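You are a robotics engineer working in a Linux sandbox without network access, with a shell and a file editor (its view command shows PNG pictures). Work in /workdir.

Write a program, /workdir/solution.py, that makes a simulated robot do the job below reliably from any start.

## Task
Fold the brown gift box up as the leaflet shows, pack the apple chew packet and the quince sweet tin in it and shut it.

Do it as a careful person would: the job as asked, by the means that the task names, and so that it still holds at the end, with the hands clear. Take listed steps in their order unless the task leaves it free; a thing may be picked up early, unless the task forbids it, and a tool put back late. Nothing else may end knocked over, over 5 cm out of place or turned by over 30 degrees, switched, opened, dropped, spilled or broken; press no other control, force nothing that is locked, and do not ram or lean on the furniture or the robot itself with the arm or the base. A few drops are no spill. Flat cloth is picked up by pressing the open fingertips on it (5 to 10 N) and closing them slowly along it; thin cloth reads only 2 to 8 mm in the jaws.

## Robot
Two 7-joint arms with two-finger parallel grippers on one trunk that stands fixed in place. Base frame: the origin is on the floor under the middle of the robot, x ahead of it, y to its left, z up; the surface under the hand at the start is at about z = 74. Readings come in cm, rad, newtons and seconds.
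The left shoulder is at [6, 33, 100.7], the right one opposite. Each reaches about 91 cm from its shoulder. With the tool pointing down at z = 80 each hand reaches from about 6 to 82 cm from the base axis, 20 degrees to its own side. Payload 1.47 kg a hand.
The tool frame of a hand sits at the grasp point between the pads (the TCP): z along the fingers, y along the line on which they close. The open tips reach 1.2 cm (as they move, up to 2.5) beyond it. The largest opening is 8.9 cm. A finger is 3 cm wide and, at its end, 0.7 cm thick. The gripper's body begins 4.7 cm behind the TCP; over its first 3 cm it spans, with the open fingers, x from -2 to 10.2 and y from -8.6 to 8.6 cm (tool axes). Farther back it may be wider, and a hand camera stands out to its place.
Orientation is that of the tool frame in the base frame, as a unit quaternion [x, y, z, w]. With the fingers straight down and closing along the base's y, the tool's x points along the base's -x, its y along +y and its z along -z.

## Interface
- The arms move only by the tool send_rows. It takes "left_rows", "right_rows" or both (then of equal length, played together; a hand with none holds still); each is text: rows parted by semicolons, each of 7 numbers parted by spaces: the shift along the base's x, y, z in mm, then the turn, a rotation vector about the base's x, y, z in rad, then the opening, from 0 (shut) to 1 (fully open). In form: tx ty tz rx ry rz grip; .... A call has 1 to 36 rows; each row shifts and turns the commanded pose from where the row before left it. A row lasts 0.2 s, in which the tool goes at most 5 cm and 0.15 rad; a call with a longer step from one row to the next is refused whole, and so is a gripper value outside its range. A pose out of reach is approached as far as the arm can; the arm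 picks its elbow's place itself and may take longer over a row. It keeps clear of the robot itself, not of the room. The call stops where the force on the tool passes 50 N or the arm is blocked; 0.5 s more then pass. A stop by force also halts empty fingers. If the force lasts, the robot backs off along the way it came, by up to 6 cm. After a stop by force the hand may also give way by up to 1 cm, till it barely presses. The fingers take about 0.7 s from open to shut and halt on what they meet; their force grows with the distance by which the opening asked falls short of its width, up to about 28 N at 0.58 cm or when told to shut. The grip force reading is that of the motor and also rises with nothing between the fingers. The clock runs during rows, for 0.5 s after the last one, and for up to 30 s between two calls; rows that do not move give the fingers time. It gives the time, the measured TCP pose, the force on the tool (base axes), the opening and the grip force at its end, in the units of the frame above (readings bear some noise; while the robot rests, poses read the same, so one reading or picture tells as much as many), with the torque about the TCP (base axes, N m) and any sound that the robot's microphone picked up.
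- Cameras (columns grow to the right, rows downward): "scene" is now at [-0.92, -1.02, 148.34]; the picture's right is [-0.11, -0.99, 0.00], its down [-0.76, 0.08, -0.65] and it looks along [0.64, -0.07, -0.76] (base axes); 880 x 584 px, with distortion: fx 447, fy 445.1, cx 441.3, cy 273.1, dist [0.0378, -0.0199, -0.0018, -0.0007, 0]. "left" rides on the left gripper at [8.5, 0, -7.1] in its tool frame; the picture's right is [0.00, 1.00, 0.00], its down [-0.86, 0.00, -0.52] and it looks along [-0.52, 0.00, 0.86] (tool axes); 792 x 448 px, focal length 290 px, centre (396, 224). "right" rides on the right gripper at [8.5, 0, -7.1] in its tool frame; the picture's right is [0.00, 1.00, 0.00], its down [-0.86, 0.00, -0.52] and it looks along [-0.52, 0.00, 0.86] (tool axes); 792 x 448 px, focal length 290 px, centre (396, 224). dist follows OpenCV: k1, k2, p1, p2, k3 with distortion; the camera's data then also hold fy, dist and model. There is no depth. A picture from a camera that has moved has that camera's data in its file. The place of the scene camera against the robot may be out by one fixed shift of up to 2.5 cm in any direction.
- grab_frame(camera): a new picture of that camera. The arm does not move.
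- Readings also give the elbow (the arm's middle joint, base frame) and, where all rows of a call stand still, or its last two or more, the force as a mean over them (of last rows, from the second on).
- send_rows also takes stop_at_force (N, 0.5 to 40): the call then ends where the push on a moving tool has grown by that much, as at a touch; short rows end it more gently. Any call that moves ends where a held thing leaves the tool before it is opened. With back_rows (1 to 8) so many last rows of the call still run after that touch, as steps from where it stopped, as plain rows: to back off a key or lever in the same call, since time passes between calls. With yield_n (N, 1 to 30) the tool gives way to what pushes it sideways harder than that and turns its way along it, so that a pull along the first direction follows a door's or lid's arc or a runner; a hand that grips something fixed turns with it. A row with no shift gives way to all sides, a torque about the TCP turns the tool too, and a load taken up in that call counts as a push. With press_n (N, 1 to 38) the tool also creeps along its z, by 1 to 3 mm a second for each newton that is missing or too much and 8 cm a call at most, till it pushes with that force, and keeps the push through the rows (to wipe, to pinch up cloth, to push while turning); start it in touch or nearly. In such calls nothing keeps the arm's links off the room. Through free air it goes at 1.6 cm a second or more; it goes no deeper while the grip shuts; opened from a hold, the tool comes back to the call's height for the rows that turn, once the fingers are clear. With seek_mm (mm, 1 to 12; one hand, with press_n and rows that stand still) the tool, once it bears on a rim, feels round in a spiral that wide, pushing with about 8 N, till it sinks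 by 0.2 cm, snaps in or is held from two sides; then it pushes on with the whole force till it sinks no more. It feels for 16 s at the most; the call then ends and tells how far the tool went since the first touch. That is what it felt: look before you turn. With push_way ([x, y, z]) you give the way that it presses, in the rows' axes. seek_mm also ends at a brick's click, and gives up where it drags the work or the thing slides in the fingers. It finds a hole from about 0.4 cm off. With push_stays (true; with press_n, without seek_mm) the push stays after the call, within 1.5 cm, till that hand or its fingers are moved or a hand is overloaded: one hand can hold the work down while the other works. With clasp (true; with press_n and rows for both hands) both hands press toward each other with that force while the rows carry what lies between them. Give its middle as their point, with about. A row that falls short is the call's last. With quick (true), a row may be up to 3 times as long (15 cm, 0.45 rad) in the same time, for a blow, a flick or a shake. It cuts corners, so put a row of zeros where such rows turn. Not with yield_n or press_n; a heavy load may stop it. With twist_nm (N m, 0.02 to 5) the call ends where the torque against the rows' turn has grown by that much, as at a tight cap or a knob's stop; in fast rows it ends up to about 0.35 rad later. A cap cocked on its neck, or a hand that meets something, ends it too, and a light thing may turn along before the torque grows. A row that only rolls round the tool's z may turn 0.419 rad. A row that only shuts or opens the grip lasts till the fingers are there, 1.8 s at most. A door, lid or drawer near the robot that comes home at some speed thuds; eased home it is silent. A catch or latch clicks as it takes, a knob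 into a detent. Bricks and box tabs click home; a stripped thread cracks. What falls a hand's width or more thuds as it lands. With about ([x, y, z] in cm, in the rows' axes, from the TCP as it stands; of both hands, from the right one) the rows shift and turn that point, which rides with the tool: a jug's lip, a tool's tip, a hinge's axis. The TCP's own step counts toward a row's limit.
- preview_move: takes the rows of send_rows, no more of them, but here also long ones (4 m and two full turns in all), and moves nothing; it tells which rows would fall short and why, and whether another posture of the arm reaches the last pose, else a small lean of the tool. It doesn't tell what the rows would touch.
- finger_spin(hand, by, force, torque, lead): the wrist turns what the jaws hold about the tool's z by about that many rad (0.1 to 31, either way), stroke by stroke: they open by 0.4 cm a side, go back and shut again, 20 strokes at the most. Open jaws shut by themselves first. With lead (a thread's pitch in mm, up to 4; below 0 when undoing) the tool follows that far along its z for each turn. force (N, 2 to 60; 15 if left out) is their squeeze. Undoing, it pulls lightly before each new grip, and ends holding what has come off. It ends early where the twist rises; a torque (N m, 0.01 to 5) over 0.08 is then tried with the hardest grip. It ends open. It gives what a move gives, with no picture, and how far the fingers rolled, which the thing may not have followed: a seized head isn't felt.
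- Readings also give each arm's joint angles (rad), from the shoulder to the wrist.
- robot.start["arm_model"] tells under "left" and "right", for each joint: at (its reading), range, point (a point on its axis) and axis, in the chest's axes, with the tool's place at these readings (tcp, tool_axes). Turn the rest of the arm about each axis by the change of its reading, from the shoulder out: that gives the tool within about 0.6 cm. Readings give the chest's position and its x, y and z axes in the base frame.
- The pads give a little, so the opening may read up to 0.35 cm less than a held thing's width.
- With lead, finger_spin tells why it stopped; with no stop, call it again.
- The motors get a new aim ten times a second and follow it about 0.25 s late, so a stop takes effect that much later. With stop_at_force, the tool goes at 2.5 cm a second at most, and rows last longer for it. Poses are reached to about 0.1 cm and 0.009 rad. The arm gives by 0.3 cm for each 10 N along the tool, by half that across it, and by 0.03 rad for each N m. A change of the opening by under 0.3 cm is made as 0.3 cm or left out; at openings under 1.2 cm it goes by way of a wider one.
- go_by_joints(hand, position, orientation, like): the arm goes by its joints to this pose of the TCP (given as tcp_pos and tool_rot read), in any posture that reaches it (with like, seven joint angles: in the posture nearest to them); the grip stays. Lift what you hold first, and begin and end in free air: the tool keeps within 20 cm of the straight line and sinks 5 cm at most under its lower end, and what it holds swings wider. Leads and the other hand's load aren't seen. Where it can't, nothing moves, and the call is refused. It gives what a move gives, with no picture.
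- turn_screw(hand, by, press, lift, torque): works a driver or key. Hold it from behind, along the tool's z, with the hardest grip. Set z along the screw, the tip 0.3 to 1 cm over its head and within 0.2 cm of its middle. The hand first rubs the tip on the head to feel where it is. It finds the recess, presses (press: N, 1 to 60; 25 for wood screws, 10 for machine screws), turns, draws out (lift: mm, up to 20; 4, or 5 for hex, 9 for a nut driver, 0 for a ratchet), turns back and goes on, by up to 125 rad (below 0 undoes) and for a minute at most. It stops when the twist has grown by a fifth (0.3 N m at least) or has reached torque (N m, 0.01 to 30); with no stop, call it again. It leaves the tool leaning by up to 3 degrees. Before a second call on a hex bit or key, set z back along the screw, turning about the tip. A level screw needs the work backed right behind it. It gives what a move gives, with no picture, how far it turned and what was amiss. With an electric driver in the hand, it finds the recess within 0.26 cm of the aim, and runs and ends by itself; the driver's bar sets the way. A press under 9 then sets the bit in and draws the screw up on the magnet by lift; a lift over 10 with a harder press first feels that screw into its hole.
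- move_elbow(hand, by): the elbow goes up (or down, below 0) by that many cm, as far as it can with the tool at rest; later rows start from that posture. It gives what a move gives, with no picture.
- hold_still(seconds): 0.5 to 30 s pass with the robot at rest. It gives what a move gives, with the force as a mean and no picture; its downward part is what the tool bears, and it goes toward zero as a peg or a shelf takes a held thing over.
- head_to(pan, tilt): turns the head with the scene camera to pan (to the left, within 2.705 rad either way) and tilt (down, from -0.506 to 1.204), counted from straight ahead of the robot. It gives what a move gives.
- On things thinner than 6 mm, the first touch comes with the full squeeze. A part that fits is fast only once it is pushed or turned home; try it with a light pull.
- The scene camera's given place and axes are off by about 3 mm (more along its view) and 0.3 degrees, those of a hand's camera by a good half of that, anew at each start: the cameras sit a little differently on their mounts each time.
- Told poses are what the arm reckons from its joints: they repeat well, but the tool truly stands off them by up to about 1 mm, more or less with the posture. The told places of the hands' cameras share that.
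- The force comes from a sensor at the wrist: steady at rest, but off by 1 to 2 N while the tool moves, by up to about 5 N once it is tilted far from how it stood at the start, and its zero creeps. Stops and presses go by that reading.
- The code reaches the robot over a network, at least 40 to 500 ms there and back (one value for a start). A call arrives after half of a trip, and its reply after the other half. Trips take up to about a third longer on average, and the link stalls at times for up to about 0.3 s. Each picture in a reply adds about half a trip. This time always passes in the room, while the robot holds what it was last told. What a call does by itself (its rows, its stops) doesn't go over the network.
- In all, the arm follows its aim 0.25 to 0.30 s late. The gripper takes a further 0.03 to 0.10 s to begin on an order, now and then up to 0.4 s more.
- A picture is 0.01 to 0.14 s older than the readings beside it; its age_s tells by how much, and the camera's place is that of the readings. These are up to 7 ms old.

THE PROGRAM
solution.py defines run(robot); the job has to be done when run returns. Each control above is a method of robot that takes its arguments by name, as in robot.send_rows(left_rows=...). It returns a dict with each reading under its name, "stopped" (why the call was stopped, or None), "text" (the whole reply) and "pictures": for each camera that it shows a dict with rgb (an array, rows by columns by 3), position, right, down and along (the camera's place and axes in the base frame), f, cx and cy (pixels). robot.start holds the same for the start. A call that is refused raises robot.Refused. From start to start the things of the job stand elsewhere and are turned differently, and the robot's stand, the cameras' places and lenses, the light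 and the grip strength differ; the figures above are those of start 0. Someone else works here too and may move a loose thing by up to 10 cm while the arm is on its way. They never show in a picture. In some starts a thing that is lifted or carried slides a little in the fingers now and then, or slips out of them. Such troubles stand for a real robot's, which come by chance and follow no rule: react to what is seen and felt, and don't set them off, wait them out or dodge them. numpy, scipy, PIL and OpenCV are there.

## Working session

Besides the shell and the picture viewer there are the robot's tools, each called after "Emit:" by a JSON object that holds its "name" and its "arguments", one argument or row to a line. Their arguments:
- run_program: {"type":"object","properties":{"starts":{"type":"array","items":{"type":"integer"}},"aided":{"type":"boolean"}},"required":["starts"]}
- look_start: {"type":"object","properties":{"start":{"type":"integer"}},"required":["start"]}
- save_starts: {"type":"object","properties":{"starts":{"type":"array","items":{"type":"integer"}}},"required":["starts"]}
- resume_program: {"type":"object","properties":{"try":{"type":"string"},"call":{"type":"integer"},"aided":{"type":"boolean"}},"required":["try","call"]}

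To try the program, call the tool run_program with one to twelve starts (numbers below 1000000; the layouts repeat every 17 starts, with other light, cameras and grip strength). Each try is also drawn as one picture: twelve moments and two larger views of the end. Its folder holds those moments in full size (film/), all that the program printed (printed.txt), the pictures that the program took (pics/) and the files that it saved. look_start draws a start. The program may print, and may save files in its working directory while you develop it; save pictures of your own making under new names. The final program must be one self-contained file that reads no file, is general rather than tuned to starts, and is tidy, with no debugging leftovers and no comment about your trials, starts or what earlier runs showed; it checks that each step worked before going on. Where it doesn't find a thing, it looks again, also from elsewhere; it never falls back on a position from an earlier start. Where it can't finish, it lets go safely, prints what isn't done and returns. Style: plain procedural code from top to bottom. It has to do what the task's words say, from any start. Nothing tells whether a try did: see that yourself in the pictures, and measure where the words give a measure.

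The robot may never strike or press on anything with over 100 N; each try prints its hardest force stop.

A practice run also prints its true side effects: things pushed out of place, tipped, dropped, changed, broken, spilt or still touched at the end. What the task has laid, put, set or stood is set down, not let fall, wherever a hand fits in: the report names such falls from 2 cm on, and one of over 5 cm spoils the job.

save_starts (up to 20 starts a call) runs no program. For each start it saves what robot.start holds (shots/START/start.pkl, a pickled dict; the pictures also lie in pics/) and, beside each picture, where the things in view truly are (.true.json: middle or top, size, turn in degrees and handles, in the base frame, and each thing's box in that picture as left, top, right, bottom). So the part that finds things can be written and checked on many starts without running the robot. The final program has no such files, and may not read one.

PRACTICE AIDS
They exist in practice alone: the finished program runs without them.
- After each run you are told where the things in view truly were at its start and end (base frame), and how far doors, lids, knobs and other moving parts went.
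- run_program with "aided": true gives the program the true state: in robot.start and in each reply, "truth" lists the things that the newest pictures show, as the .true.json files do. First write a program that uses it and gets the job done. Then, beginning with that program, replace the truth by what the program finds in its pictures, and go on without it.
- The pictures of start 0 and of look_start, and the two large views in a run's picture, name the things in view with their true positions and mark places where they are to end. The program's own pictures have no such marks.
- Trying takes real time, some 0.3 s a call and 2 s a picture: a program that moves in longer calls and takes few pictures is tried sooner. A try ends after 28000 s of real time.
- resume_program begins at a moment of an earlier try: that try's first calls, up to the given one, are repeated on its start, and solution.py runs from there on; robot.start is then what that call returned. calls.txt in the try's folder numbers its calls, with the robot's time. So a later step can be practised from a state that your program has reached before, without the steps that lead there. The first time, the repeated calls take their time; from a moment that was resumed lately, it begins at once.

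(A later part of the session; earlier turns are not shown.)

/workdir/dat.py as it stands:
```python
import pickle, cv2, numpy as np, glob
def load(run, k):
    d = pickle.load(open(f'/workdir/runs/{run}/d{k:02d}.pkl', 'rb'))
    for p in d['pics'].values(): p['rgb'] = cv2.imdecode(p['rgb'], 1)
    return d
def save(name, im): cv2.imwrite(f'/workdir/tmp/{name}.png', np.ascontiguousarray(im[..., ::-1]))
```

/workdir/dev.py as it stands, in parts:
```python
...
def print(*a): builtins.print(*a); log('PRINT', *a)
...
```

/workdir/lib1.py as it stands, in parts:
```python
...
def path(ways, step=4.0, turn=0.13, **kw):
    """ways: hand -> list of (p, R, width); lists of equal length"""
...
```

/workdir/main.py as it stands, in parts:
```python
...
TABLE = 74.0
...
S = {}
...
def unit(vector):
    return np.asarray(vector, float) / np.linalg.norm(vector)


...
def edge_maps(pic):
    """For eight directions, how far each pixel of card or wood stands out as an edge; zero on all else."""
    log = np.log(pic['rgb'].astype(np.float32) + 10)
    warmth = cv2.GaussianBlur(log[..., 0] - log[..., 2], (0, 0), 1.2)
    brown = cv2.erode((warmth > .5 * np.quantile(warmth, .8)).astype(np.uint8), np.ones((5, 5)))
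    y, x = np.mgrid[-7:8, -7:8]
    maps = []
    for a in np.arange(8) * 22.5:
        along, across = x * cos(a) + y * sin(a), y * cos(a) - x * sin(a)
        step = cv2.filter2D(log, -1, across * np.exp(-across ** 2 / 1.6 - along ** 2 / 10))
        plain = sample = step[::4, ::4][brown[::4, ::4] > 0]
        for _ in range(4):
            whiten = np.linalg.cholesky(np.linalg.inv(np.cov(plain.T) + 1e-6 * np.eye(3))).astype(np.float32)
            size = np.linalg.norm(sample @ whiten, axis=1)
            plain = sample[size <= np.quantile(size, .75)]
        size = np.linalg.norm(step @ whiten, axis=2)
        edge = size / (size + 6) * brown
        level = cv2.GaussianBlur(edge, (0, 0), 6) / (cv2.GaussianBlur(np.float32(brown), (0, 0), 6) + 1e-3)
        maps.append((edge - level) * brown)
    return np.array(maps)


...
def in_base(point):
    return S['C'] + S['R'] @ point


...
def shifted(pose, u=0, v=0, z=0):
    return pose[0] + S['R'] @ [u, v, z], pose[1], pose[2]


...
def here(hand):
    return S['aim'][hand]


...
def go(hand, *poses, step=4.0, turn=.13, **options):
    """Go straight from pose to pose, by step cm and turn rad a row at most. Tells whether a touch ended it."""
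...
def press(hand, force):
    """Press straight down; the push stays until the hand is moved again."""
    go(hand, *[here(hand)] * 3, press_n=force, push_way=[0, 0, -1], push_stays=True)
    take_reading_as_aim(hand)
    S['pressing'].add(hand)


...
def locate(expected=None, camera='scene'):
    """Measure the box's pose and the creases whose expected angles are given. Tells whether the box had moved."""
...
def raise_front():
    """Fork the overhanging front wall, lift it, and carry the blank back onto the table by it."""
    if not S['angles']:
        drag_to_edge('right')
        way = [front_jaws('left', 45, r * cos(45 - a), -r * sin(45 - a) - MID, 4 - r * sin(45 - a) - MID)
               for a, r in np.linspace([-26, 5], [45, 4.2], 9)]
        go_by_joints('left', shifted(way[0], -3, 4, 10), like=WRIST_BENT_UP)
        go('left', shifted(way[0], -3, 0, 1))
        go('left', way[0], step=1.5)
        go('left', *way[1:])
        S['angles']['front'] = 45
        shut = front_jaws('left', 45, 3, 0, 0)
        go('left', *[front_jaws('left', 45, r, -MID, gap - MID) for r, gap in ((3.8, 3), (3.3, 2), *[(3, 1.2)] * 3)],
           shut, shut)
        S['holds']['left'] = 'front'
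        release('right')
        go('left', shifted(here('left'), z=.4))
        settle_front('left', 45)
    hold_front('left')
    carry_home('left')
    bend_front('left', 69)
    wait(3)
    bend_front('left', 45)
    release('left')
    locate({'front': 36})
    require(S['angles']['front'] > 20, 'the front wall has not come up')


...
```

Emit:
{"name": "run_program", "arguments": {
  "starts": [108,112,103,106],
  "aided": true
}}

```text
start 108: the program ran to its end; ended at 779 s after 334 calls; force stops 0; side effects: none; picture: runs/030_start108/film.png
truly, at the start (base frame, cm): brown gift box middle [53.7, 8.3, 74.1], turned -78.0 degrees; apple chew packet middle [64.2, -31.6, 74.9], turned -135.0 degrees; brown gift box inside top [54.1, 8.4, 74.3], turned -78.0 degrees; quince sweet tin middle [64.9, 38.0, 74.9], turned 23.0 degrees; brown gift box right front ear middle [47.8, -4.1, 74.1], turned to -0.0 degrees (shut 90.0, open 0.0); brown gift box right inner wall middle [57.5, -9.9, 74.1], turned to 0.0 degrees (shut 90.0, open 0.0); brown gift box right wall top middle [56.8, -6.7, 74.1], turned to 0.0 degrees (shut 90.0, open 0.0); brown gift box right outer wall middle [56.1, -3.4, 74.1], turned to -0.0 degrees (shut 90.0, open 0.0); brown gift box front wall middle [45.4, 6.5, 74.1], turned to 0.0 degrees (shut 90.0, open 0.0); brown gift box right back ear middle [64.1, -0.6, 74.1], turned to 0.0 degrees (shut 90.0, open 0.0); brown gift box back wall middle [62.0, 10.0, 74.1], turned to -0.0 degrees (shut 90.0, open 0.0); brown gift box left front ear middle [43.3, 17.2, 74.1], turned to -0.0 degrees (shut 90.0, open 0.0); brown gift box right lid wing middle [72.2, 2.0, 74.1], turned to 0.0 degrees (shut 90.0,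 open 0.0)
truly, at the end (base frame, cm): brown gift box middle [53.9, -0.6, 74.1], turned -91.0 degrees; apple chew packet middle [54.4, -0.8, 75.2], turned -91.0 degrees; brown gift box inside top [54.3, -0.6, 74.3], turned -91.0 degrees; quince sweet tin middle [54.2, -0.2, 77.0], turned -91.0 degrees; brown gift box right wall top middle [53.8, -9.1, 80.3], turned to 86.9 degrees (shut 90.0, open 0.0); brown gift box left wall top middle [54.0, 7.9, 80.2], turned to 93.0 degrees (shut 90.0, open 0.0); brown gift box right front ear middle [50.7, -9.1, 77.1], turned to 89.5 degrees (shut 90.0, open 0.0); brown gift box right outer wall middle [53.8, -9.4, 77.2], turned to 89.6 degrees (shut 90.0, open 0.0); brown gift box right inner wall middle [53.8, -8.7, 77.3], turned to 92.4 degrees (shut 90.0, open 0.0); brown gift box right lid wing middle [53.9, -8.0, 77.8], turned to 98.0 degrees (shut 90.0, open 0.0); brown gift box left front ear middle [51.0, 8.0, 77.1], turned to 89.5 degrees (shut 90.0, open 0.0); brown gift box left outer wall middle [54.0, 8.3, 77.2], turned to 89.6 degrees (shut 90.0, open 0.0); brown gift box left inner wall middle [54.0, 7.5, 77.2], turned to 86.3 degrees (shut 90.0, open 0.0); brown gift box left lid wing middle [54.1, 6.9, 77.8], turned to 96.2 degrees (shut 90.0, open 0.0); brown gift box left back ear middle [57.0, 7.9, 77.0], turned to 89.5 degrees (shut 90.0, open 0.0); brown gift box lid middle [54.0, -0.6, 80.0], turned to 91.3 degrees (shut 90.0, open 0.0)
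truly, parts that move: brown gift box right front ear turns from 90 (shut) to 0 (open) degrees: -0 at the start, -0 to 140.2 on the way, 89.5 at the end; brown gift box right inner wall turns from 90 (shut) to 0 (open) degrees: 0 at the start, 0 to 119.3 on the way, 92.4 at the end; brown gift box right wall top turns from 90 (shut) to 0 (open) degrees: 0 at the start, -0.2 to 94.4 on the way, 86.9 at the end; brown gift box right outer wall turns from 90 (shut) to 0 (open) degrees: -0 at the start, -0 to 90.5 on the way, 89.6 at the end; brown gift box front wall turns from 90 (shut) to 0 (open) degrees: 0 at the start, 0 to 127.4 on the way, 89.3 at the end; brown gift box right back ear turns from 90 (shut) to 0 (open) degrees: 0 at the start, -17.3 to 139.6 on the way, 89.5 at the end; brown gift box back wall turns from 90 (shut) to 0 (open) degrees: -0 at the start, -0.3 to 144 on the way, 91.1 at the end; brown gift box left front ear turns from 90 (shut) to 0 (open) degrees: -0 at the start, -0 to 142.2 on the way, 89.5 at the end
While raising the front wall: the blank did not follow the hand.
The box is folded, packed and shut.

start 112: the program ran to its end; ended at 817 s after 304 calls; force stops 0; side effects: none; picture: runs/030_start112/film.png
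truly, at the start (base frame, cm): brown gift box middle [54.3, -1.8, 74.1], turned -85.0 degrees; apple chew packet middle [65.4, -37.4, 74.9], turned -80.0 degrees; brown gift box inside top [54.7, -1.7, 74.3], turned -85.0 degrees; quince sweet tin middle [62.9, 34.0, 74.9], turned 84.0 degrees; brown gift box left front ear middle [45.1, 8.4, 74.1], turned to -0.0 degrees (shut 90.0, open 0.0); brown gift box left wall top middle [53.1, 13.5, 74.1], turned to 0.0 degrees (shut 90.0, open 0.0); brown gift box left inner wall middle [52.8, 16.8, 74.1], turned to 0.0 degrees (shut 90.0, open 0.0); brown gift box left outer wall middle [53.3, 10.1, 74.1], turned to -0.0 degrees (shut 90.0, open 0.0); brown gift box front wall middle [45.9, -2.4, 74.1], turned to 0.0 degrees (shut 90.0, open 0.0); brown gift box left back ear middle [61.7, 9.7, 74.1], turned to 0.0 degrees (shut 90.0, open 0.0); brown gift box back wall middle [62.7, -1.1, 74.1], turned to -0.0 degrees (shut 90.0, open 0.0); brown gift box left lid wing middle [70.2, 9.5, 74.1], turned to 0.0 degrees (shut 90.0, open 0.0); brown gift box right front ear middle [46.9, -13.3, 74.1], turned to -0.0 degrees (shut 90.0, open 0.0); brown gift box right outer wall middle [55.2, -13.6, 74.1], turned to -0.0 degrees (shut 90.0, open 0.0); brown gift box lid middle [71.0, -0.4, 74.1], turned to -0.0 degrees (shut 90.0, open 0.0)
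truly, at the end (base frame, cm): brown gift box middle [54.0, -0.8, 74.1], turned -90.0 degrees; apple chew packet middle [54.5, -0.9, 75.2], turned -90.0 degrees; brown gift box inside top [54.4, -0.8, 74.3], turned -90.0 degrees; quince sweet tin middle [54.3, -0.9, 77.0], turned 90.0 degrees; brown gift box right wall top middle [54.0, -9.4, 80.3], turned to 89.6 degrees (shut 90.0, open 0.0); brown gift box left wall top middle [53.9, 7.7, 80.2], turned to 93.0 degrees (shut 90.0, open 0.0); brown gift box right front ear middle [51.0, -9.4, 77.1], turned to 89.5 degrees (shut 90.0, open 0.0); brown gift box right outer wall middle [54.0, -9.7, 77.2], turned to 89.5 degrees (shut 90.0, open 0.0); brown gift box right inner wall middle [54.0, -9.0, 77.3], turned to 89.7 degrees (shut 90.0, open 0.0); brown gift box right lid wing middle [54.1, -8.2, 77.8], turned to 98.0 degrees (shut 90.0, open 0.0); brown gift box left front ear middle [50.8, 7.6, 77.1], turned to 89.5 degrees (shut 90.0, open 0.0); brown gift box left outer wall middle [53.9, 8.0, 77.2], turned to 89.6 degrees (shut 90.0, open 0.0); brown gift box left inner wall middle [53.9, 7.3, 77.2], turned to 86.3 degrees (shut 90.0, open 0.0); brown gift box left lid wing middle [54.0, 6.6, 77.8], turned to 97.2 degrees (shut 90.0, open 0.0); brown gift box left back ear middle [56.9, 7.7, 77.0], turned to 89.5 degrees (shut 90.0, open 0.0); brown gift box lid middle [54.0, -0.8, 80.0], turned to 91.3 degrees (shut 90.0, open 0.0)
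truly, parts that move: brown gift box left front ear turns from 90 (shut) to 0 (open) degrees: -0 at the start, -0 to 143.3 on the way, 89.5 at the end; brown gift box left wall top turns from 90 (shut) to 0 (open) degrees: 0 at the start, -0.2 to 99.3 on the way, 93 at the end; brown gift box left inner wall turns from 90 (shut) to 0 (open) degrees: 0 at the start, 0 to 104.8 on the way, 86.3 at the end; brown gift box left outer wall turns from 90 (shut) to 0 (open) degrees: -0 at the start, -0 to 90.5 on the way, 89.6 at the end; brown gift box front wall turns from 90 (shut) to 0 (open) degrees: 0 at the start, 0 to 127.7 on the way, 89.3 at the end; brown gift box left back ear turns from 90 (shut) to 0 (open) degrees: 0 at the start, -14.8 to 139.7 on the way, 89.5 at the end; brown gift box back wall turns from 90 (shut) to 0 (open) degrees: -0 at the start, -0.4 to 91.9 on the way, 91.1 at the end; brown gift box left lid wing turns from 90 (shut) to 0 (open) degrees: 0 at the start, 0 to 165.3 on the way, 97.2 at the end
The box is folded, packed and shut.

start 103: the program ran to its end; ended at 649 s after 300 calls; force stops 0; side effects: none; picture: runs/030_start103/film.png
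truly, at the start (base frame, cm): brown gift box middle [53.0, -4.2, 74.1], turned -93.0 degrees; apple chew packet middle [69.1, -38.0, 74.9], turned 141.0 degrees; brown gift box inside top [53.4, -4.3, 74.3], turned -93.0 degrees; quince sweet tin middle [64.0, 34.6, 74.9], turned -3.0 degrees
truly, at the end (base frame, cm): brown gift box middle [53.7, -0.9, 74.1], turned -89.0 degrees; apple chew packet middle [54.1, -0.8, 75.2], turned 92.0 degrees; brown gift box inside top [54.1, -0.9, 74.3], turned -89.0 degrees; quince sweet tin middle [53.9, -0.7, 77.0], turned -89.0 degrees; brown gift box right wall top middle [53.9, -9.4, 80.3], turned to 89.3 degrees (shut 90.0, open 0.0); brown gift box left wall top middle [53.5, 7.6, 80.2], turned to 92.9 degrees (shut 90.0, open 0.0); brown gift box right front ear middle [50.8, -9.5, 77.1], turned to 89.5 degrees (shut 90.0, open 0.0); brown gift box right outer wall middle [53.9, -9.8, 77.2], turned to 89.5 degrees (shut 90.0, open 0.0); brown gift box right inner wall middle [53.9, -9.0, 77.3], turned to 90.1 degrees (shut 90.0, open 0.0); brown gift box right lid wing middle [54.0, -8.4, 77.8], turned to 94.7 degrees (shut 90.0, open 0.0); brown gift box left front ear middle [50.5, 7.5, 77.1], turned to 89.5 degrees (shut 90.0, open 0.0); brown gift box left outer wall middle [53.5, 7.9, 77.2], turned to 89.6 degrees (shut 90.0, open 0.0); brown gift box left inner wall middle [53.5, 7.2, 77.2], turned to 86.4 degrees (shut 90.0, open 0.0); brown gift box left lid wing middle [53.6, 6.5, 77.8], turned to 98.2 degrees (shut 90.0, open 0.0); brown gift box left back ear middle [56.5, 7.7, 77.0], turned to 89.5 degrees (shut 90.0, open 0.0); brown gift box lid middle [53.7, -0.9, 80.0], turned to 91.3 degrees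 (shut 90.0, open 0.0)
truly, parts that move: brown gift box right outer wall turns from 90 (shut) to 0 (open) degrees: -0 at the start, -0 to 90.4 on the way, 89.5 at the end; brown gift box right wall top turns from 90 (shut) to 0 (open) degrees: 0 at the start, -0.2 to 94 on the way, 89.3 at the end; brown gift box right front ear turns from 90 (shut) to 0 (open) degrees: -0 at the start, -0 to 139.6 on the way, 89.5 at the end; brown gift box right inner wall turns from 90 (shut) to 0 (open) degrees: 0 at the start, 0 to 119.9 on the way, 90.1 at the end; brown gift box right back ear turns from 90 (shut) to 0 (open) degrees: 0 at the start, -17 to 141.7 on the way, 89.5 at the end; brown gift box front wall turns from 90 (shut) to 0 (open) degrees: 0 at the start, 0 to 127 on the way, 89.2 at the end; brown gift box back wall turns from 90 (shut) to 0 (open) degrees: -0 at the start, -0.3 to 143.9 on the way, 91.1 at the end; brown gift box right lid wing turns from 90 (shut) to 0 (open) degrees: 0 at the start, 0 to 162.3 on the way, 94.7 at the end
The box is folded, packed and shut.

start 106: the program ran to its end; ended at 729 s after 299 calls; force stops 0; side effects: none; picture: runs/030_start106/film.png
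truly, at the start (base frame, cm): brown gift box middle [53.0, -3.3, 74.1], turned -86.0 degrees; apple chew packet middle [68.3, -38.6, 74.9], turned -50.0 degrees; brown gift box inside top [53.4, -3.3, 74.3], turned -86.0 degrees; quince sweet tin middle [67.9, 26.2, 74.9], turned -172.0 degrees; brown gift box left front ear middle [44.0, 7.0, 74.1], turned to -0.0 degrees (shut 90.0, open 0.0); brown gift box left wall top middle [52.0, 11.9, 74.1], turned to 0.0 degrees (shut 90.0, open 0.0); brown gift box left outer wall middle [52.2, 8.6, 74.1], turned to -0.0 degrees (shut 90.0, open 0.0); brown gift box left inner wall middle [51.8, 15.3, 74.1], turned to 0.0 degrees (shut 90.0, open 0.0); brown gift box front wall middle [44.6, -3.9, 74.1], turned to 0.0 degrees (shut 90.0, open 0.0); brown gift box left back ear middle [60.6, 8.1, 74.1], turned to 0.0 degrees (shut 90.0, open 0.0); brown gift box right front ear middle [45.4, -14.7, 74.1], turned to -0.0 degrees (shut 90.0, open 0.0); brown gift box right inner wall middle [54.2, -21.9, 74.1], turned to 0.0 degrees (shut 90.0, open 0.0); brown gift box right wall top middle [54.0, -18.6, 74.1], turned to 0.0 degrees (shut 90.0, open 0.0); brown gift box back wall middle [61.5, -2.8, 74.1], turned to -0.0 degrees (shut 90.0, open 0.0); brown gift box right outer wall middle [53.8, -15.2, 74.1], turned to -0.0 degrees (shut 90.0, open 0.0); brown gift box left lid wing middle [69.1, 7.7, 74.1], turned to 0.0 degrees (shut 90.0, open 0.0)
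truly, at the end (base frame, cm): brown gift box middle [53.8, -0.9, 74.1], turned -89.0 degrees; apple chew packet middle [54.4, -0.8, 75.2], turned -89.0 degrees; brown gift box inside top [54.2, -0.9, 74.3], turned -89.0 degrees; quince sweet tin middle [54.1, -0.7, 77.0], turned 90.0 degrees; brown gift box right wall top middle [53.9, -9.4, 80.3], turned to 89.8 degrees (shut 90.0, open 0.0); brown gift box left wall top middle [53.7, 7.6, 80.2], turned to 93.0 degrees (shut 90.0, open 0.0); brown gift box right front ear middle [50.8, -9.4, 77.1], turned to 89.5 degrees (shut 90.0, open 0.0); brown gift box right outer wall middle [53.9, -9.7, 77.2], turned to 89.5 degrees (shut 90.0, open 0.0); brown gift box right inner wall middle [53.9, -9.0, 77.3], turned to 89.5 degrees (shut 90.0, open 0.0); brown gift box right lid wing middle [54.0, -8.3, 77.8], turned to 98.3 degrees (shut 90.0, open 0.0); brown gift box left front ear middle [50.6, 7.6, 77.1], turned to 89.5 degrees (shut 90.0, open 0.0); brown gift box left outer wall middle [53.7, 8.0, 77.2], turned to 89.6 degrees (shut 90.0, open 0.0); brown gift box left inner wall middle [53.7, 7.2, 77.2], turned to 86.3 degrees (shut 90.0, open 0.0); brown gift box left lid wing middle [53.8, 6.4, 77.8], turned to 99.7 degrees (shut 90.0, open 0.0); brown gift box left back ear middle [56.6, 7.7, 77.0], turned to 89.5 degrees (shut 90.0, open 0.0); brown gift box lid middle [53.8, -0.9, 80.0], turned to 91.3 degrees (shut 90.0, open 0.0)
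truly, parts that move: brown gift box left front ear turns from 90 (shut) to 0 (open) degrees: -0 at the start, -0 to 143.5 on the way, 89.5 at the end; brown gift box left wall top turns from 90 (shut) to 0 (open) degrees: 0 at the start, -0.2 to 99.3 on the way, 93 at the end; brown gift box left outer wall turns from 90 (shut) to 0 (open) degrees: -0 at the start, -0 to 90.5 on the way, 89.6 at the end; brown gift box left inner wall turns from 90 (shut) to 0 (open) degrees: 0 at the start, 0 to 109 on the way, 86.3 at the end; brown gift box front wall turns from 90 (shut) to 0 (open) degrees: 0 at the start, 0 to 127.3 on the way, 89.3 at the end; brown gift box left back ear turns from 90 (shut) to 0 (open) degrees: 0 at the start, -15.3 to 140.3 on the way, 89.5 at the end; brown gift box right front ear turns from 90 (shut) to 0 (open) degrees: -0 at the start, -0 to 140.6 on the way, 89.5 at the end; brown gift box right inner wall turns from 90 (shut) to 0 (open) degrees: 0 at the start, 0 to 119.9 on the way, 89.5 at the end
The box is folded, packed and shut.
```

```bash
cd /workdir && cp main.py good_030.py; python rl.py 030_start108 030_start112 030_start103 030_start106; grep -E 'LOC.*drag' runs/030_start108/log.txt | sed -e 's/<[a-z_<]* / /' | cut -c1-120; cp main.py solution.py
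```

```text
== 030_start108
  PRINT While raising the front wall: the blank did not follow the hand.
  LIMIT hold_front<crease_front left [ 2.96 -0.93 -2.18  2.64  0.44 -1.18 -1.97]
  PRINT The box is folded, packed and shut.
  heard [('176', 2), ('213', 2)] steps [0, 13, 59, 78, 94, 103, 115, 136, 199, 225, 231, 248, 266, 288, 310]
  err flat [-0.27  0.   -0.13] late [-0.24  0.   -0.22] qmin 58.0
  end  53.9,-0.6,-1 rt=87 lt=93 rfe=90 ro=90 ri=92 rw=98 lfe=90 lo=90 rbe=90 li=86 lw=96 lbe=90
== 030_start112
  LIMIT go_by_joints<raise_front left [ 1.67  0.14 -0.82  3.1   0.17 -0.91 -1.03]
  PRINT The box is folded, packed and shut.
  heard [('159', 2), ('183', 2)] steps [0, 13, 46, 65, 81, 90, 102, 123, 167, 195, 201, 218, 236, 258, 280]
  err flat [-0.12 -0.1  -0.6 ] late [-0.23 -0.13 -0.03] qmin 54.0
  end  54.0,-0.8,0 rt=90 lt=93 rfe=90 ro=90 ri=90 rw=98 lfe=90 lo=90 rbe=90 li=86 lw=97 lbe=90
== 030_start103
  LIMIT go_by_joints<raise_front left [ 1.74  0.18 -0.96  3.09  0.04 -0.92 -0.98]
  LIMIT hold_front<crease_front left [ 2.97 -0.94 -2.18  2.64  0.45 -1.19 -1.97]
  PRINT The box is folded, packed and shut.
  heard [('157', 2), ('180', 2)] steps [0, 13, 45, 64, 80, 89, 101, 122, 165, 191, 197, 214, 232, 254, 276]
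  err flat [-0.1  -0.14  0.08] late [-0.21 -0.12  0.63] qmin 53.0
  end  53.7,-0.9,1 rt=89 lt=93 rfe=90 ro=90 ri=90 rw=95 rbe=90 lfe=90 lo=90 li=86 lw=98 lbe=90
== 030_start106
  LIMIT go_by_joints<raise_front left [ 1.71  0.15 -0.85  3.09  0.17 -0.9  -1.01]
  PRINT The box is folded, packed and shut.
  heard [('157', 2), ('179', 2)] steps [0, 13, 45, 64, 80, 89, 101, 122, 165, 190, 196, 213, 231, 253, 275]
  err flat [-0.04 -0.11 -0.27] late [-0.15 -0.19 -0.02] qmin 56.0
  end  53.8,-0.9,1 rt=90 lt=93 rfe=90 ro=90 ri=90 rw=98 rbe=90 lfe=90 lo=90 li=86 lw=100 lbe=90
LOC d7 approach was 53.66,8.30,11.8 fit 53.60,8.36,11.6 q111 far q111 {} | 53.7,8.3,12
LOC d8 drag_to_edge was 53.63,8.33,11.7 fit 53.69,8.45,11.7 q97 far q97 {} | 53.8,8.3,12
LOC d9 drag_to_edge was 49.80,1.74,7.0 fit 49.86,2.20,7.4 q101 far q101 {} | 50.2,2.2,8
LOC d10 drag_to_edge was 48.81,0.42,4.3 fit 49.07,0.68,6.0 q114 far q114 {} | 49.4,0.7,6
LOC d11 drag_to_edge was 48.53,0.12,3.1 fit 48.87,0.38,5.1 q113 far q113 {} | 49.2,0.4,5
LOC d13 approach was 48.58,-0.04,4.1 fit 48.64,-0.10,5.1 q138 far q138 {} | 49.0,-0.1,5
LOC d14 drag_to_edge was 48.61,-0.07,4.6 fit 48.75,-0.07,5.0 q137 far q137 {} | 49.0,0.0,5
```

View /workdir/runs/030_start103/film.png

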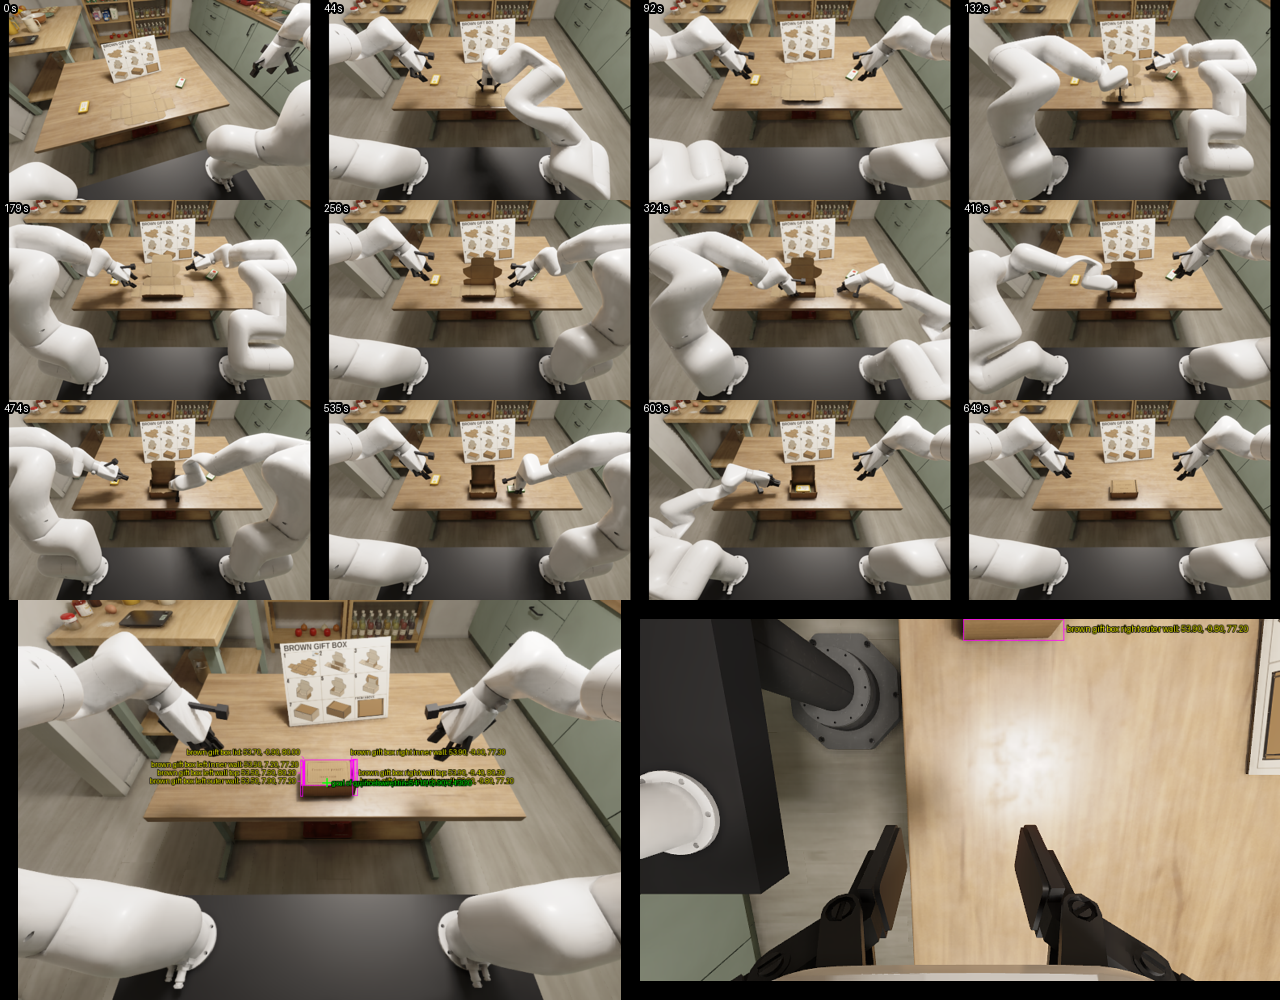

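```bash
cd /workdir && python - <<'EOF'
s = open('main.py').read()
def rep(a, b):
    global s
    assert s.count(a) == 1, (s.count(a), a); s = s.replace(a, b)
rep('''    for _ in range(4):
        locate()
        shift = [S['edge'] + 7.6, 3.6, TABLE] - in_base(3.6 * Y)
        if abs(shift[0]) < .4 and abs(shift[1]) < 2.5:
            return press(hand, 15)
        p, R, opening = here(hand)
        go(hand, (p + shift, S['R'].T @ R, opening), step=1, turn=.04, press_n=9, push_way=[0, 0, -1])
''', '''    for _ in range(6):
        locate()
        shift = [S['edge'] + 7.5, 3.6, TABLE] - in_base(3.6 * Y)
        if abs(shift[0]) < .45 and abs(shift[1]) < 2.5:
            return press(hand, 15)
        p, R, opening = here(hand)
        go(hand, (p + shift + .4 * unit(shift), S['R'].T @ R, opening),
           step=1, turn=.04, press_n=9, push_way=[0, 0, -1])
''')
rep("shifted(way[0], -3, 4, 10), like", "shifted(way[0], -1, 4, 10), like")
open('main.py', 'w').write(s)
EOF
python - <<'EOF'
import sys; sys.path.insert(0, '/workdir')
from dat import *
best = None
im = cv2.imread('/workdir/runs/030_start103/film/' + sorted(__import__('os').listdir('/workdir/runs/030_start103/film'))[-1])
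a = load('030_start103', 2)['pics']; print(list(a), im.shape)
s = load('030_start103', 7)['pics']['scene']['rgb']
save('a', cv2.resize(s[25:165, 365:535], None, fx=5, fy=5, interpolation=cv2.INTER_CUBIC))
EOF
ls tmp | grep -i leaf; ls pics | head
```

```text
['right'] (400, 640, 3)
```

View /workdir/tmp/a.png

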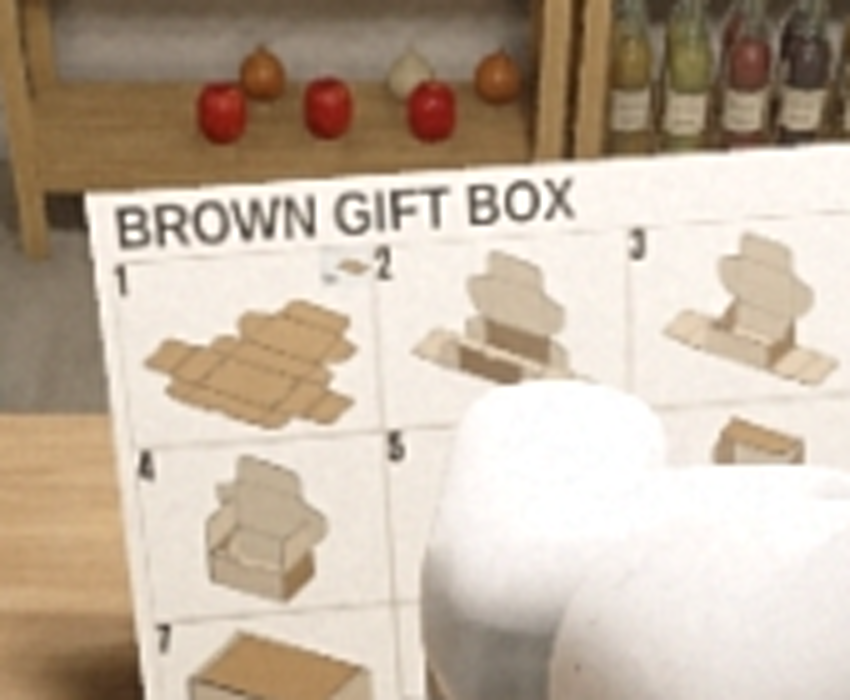

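```bash
cd /workdir && python - <<'EOF'
import sys; sys.path.insert(0, '/workdir')
from dat import *
n = len(glob.glob('/workdir/runs/030_start103/d*.pkl'))
s = load('030_start103', n)['pics']['scene']['rgb']
save('a', cv2.resize(s[50:205, 378:565], None, fx=4.5, fy=4.5, interpolation=cv2.INTER_CUBIC))
EOF
```

```text
(no output)
```

View /workdir/tmp/a.png

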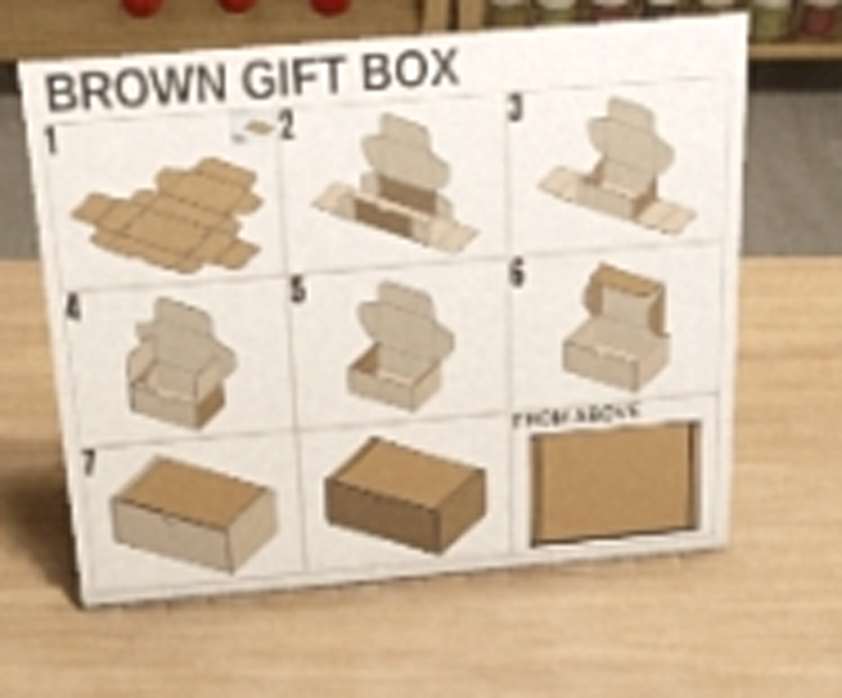

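```bash
cd /workdir && cat main.py dev.py > solution.py && python -c "import runpy; runpy.run_path('main.py')"
```

```text
(no output)
```

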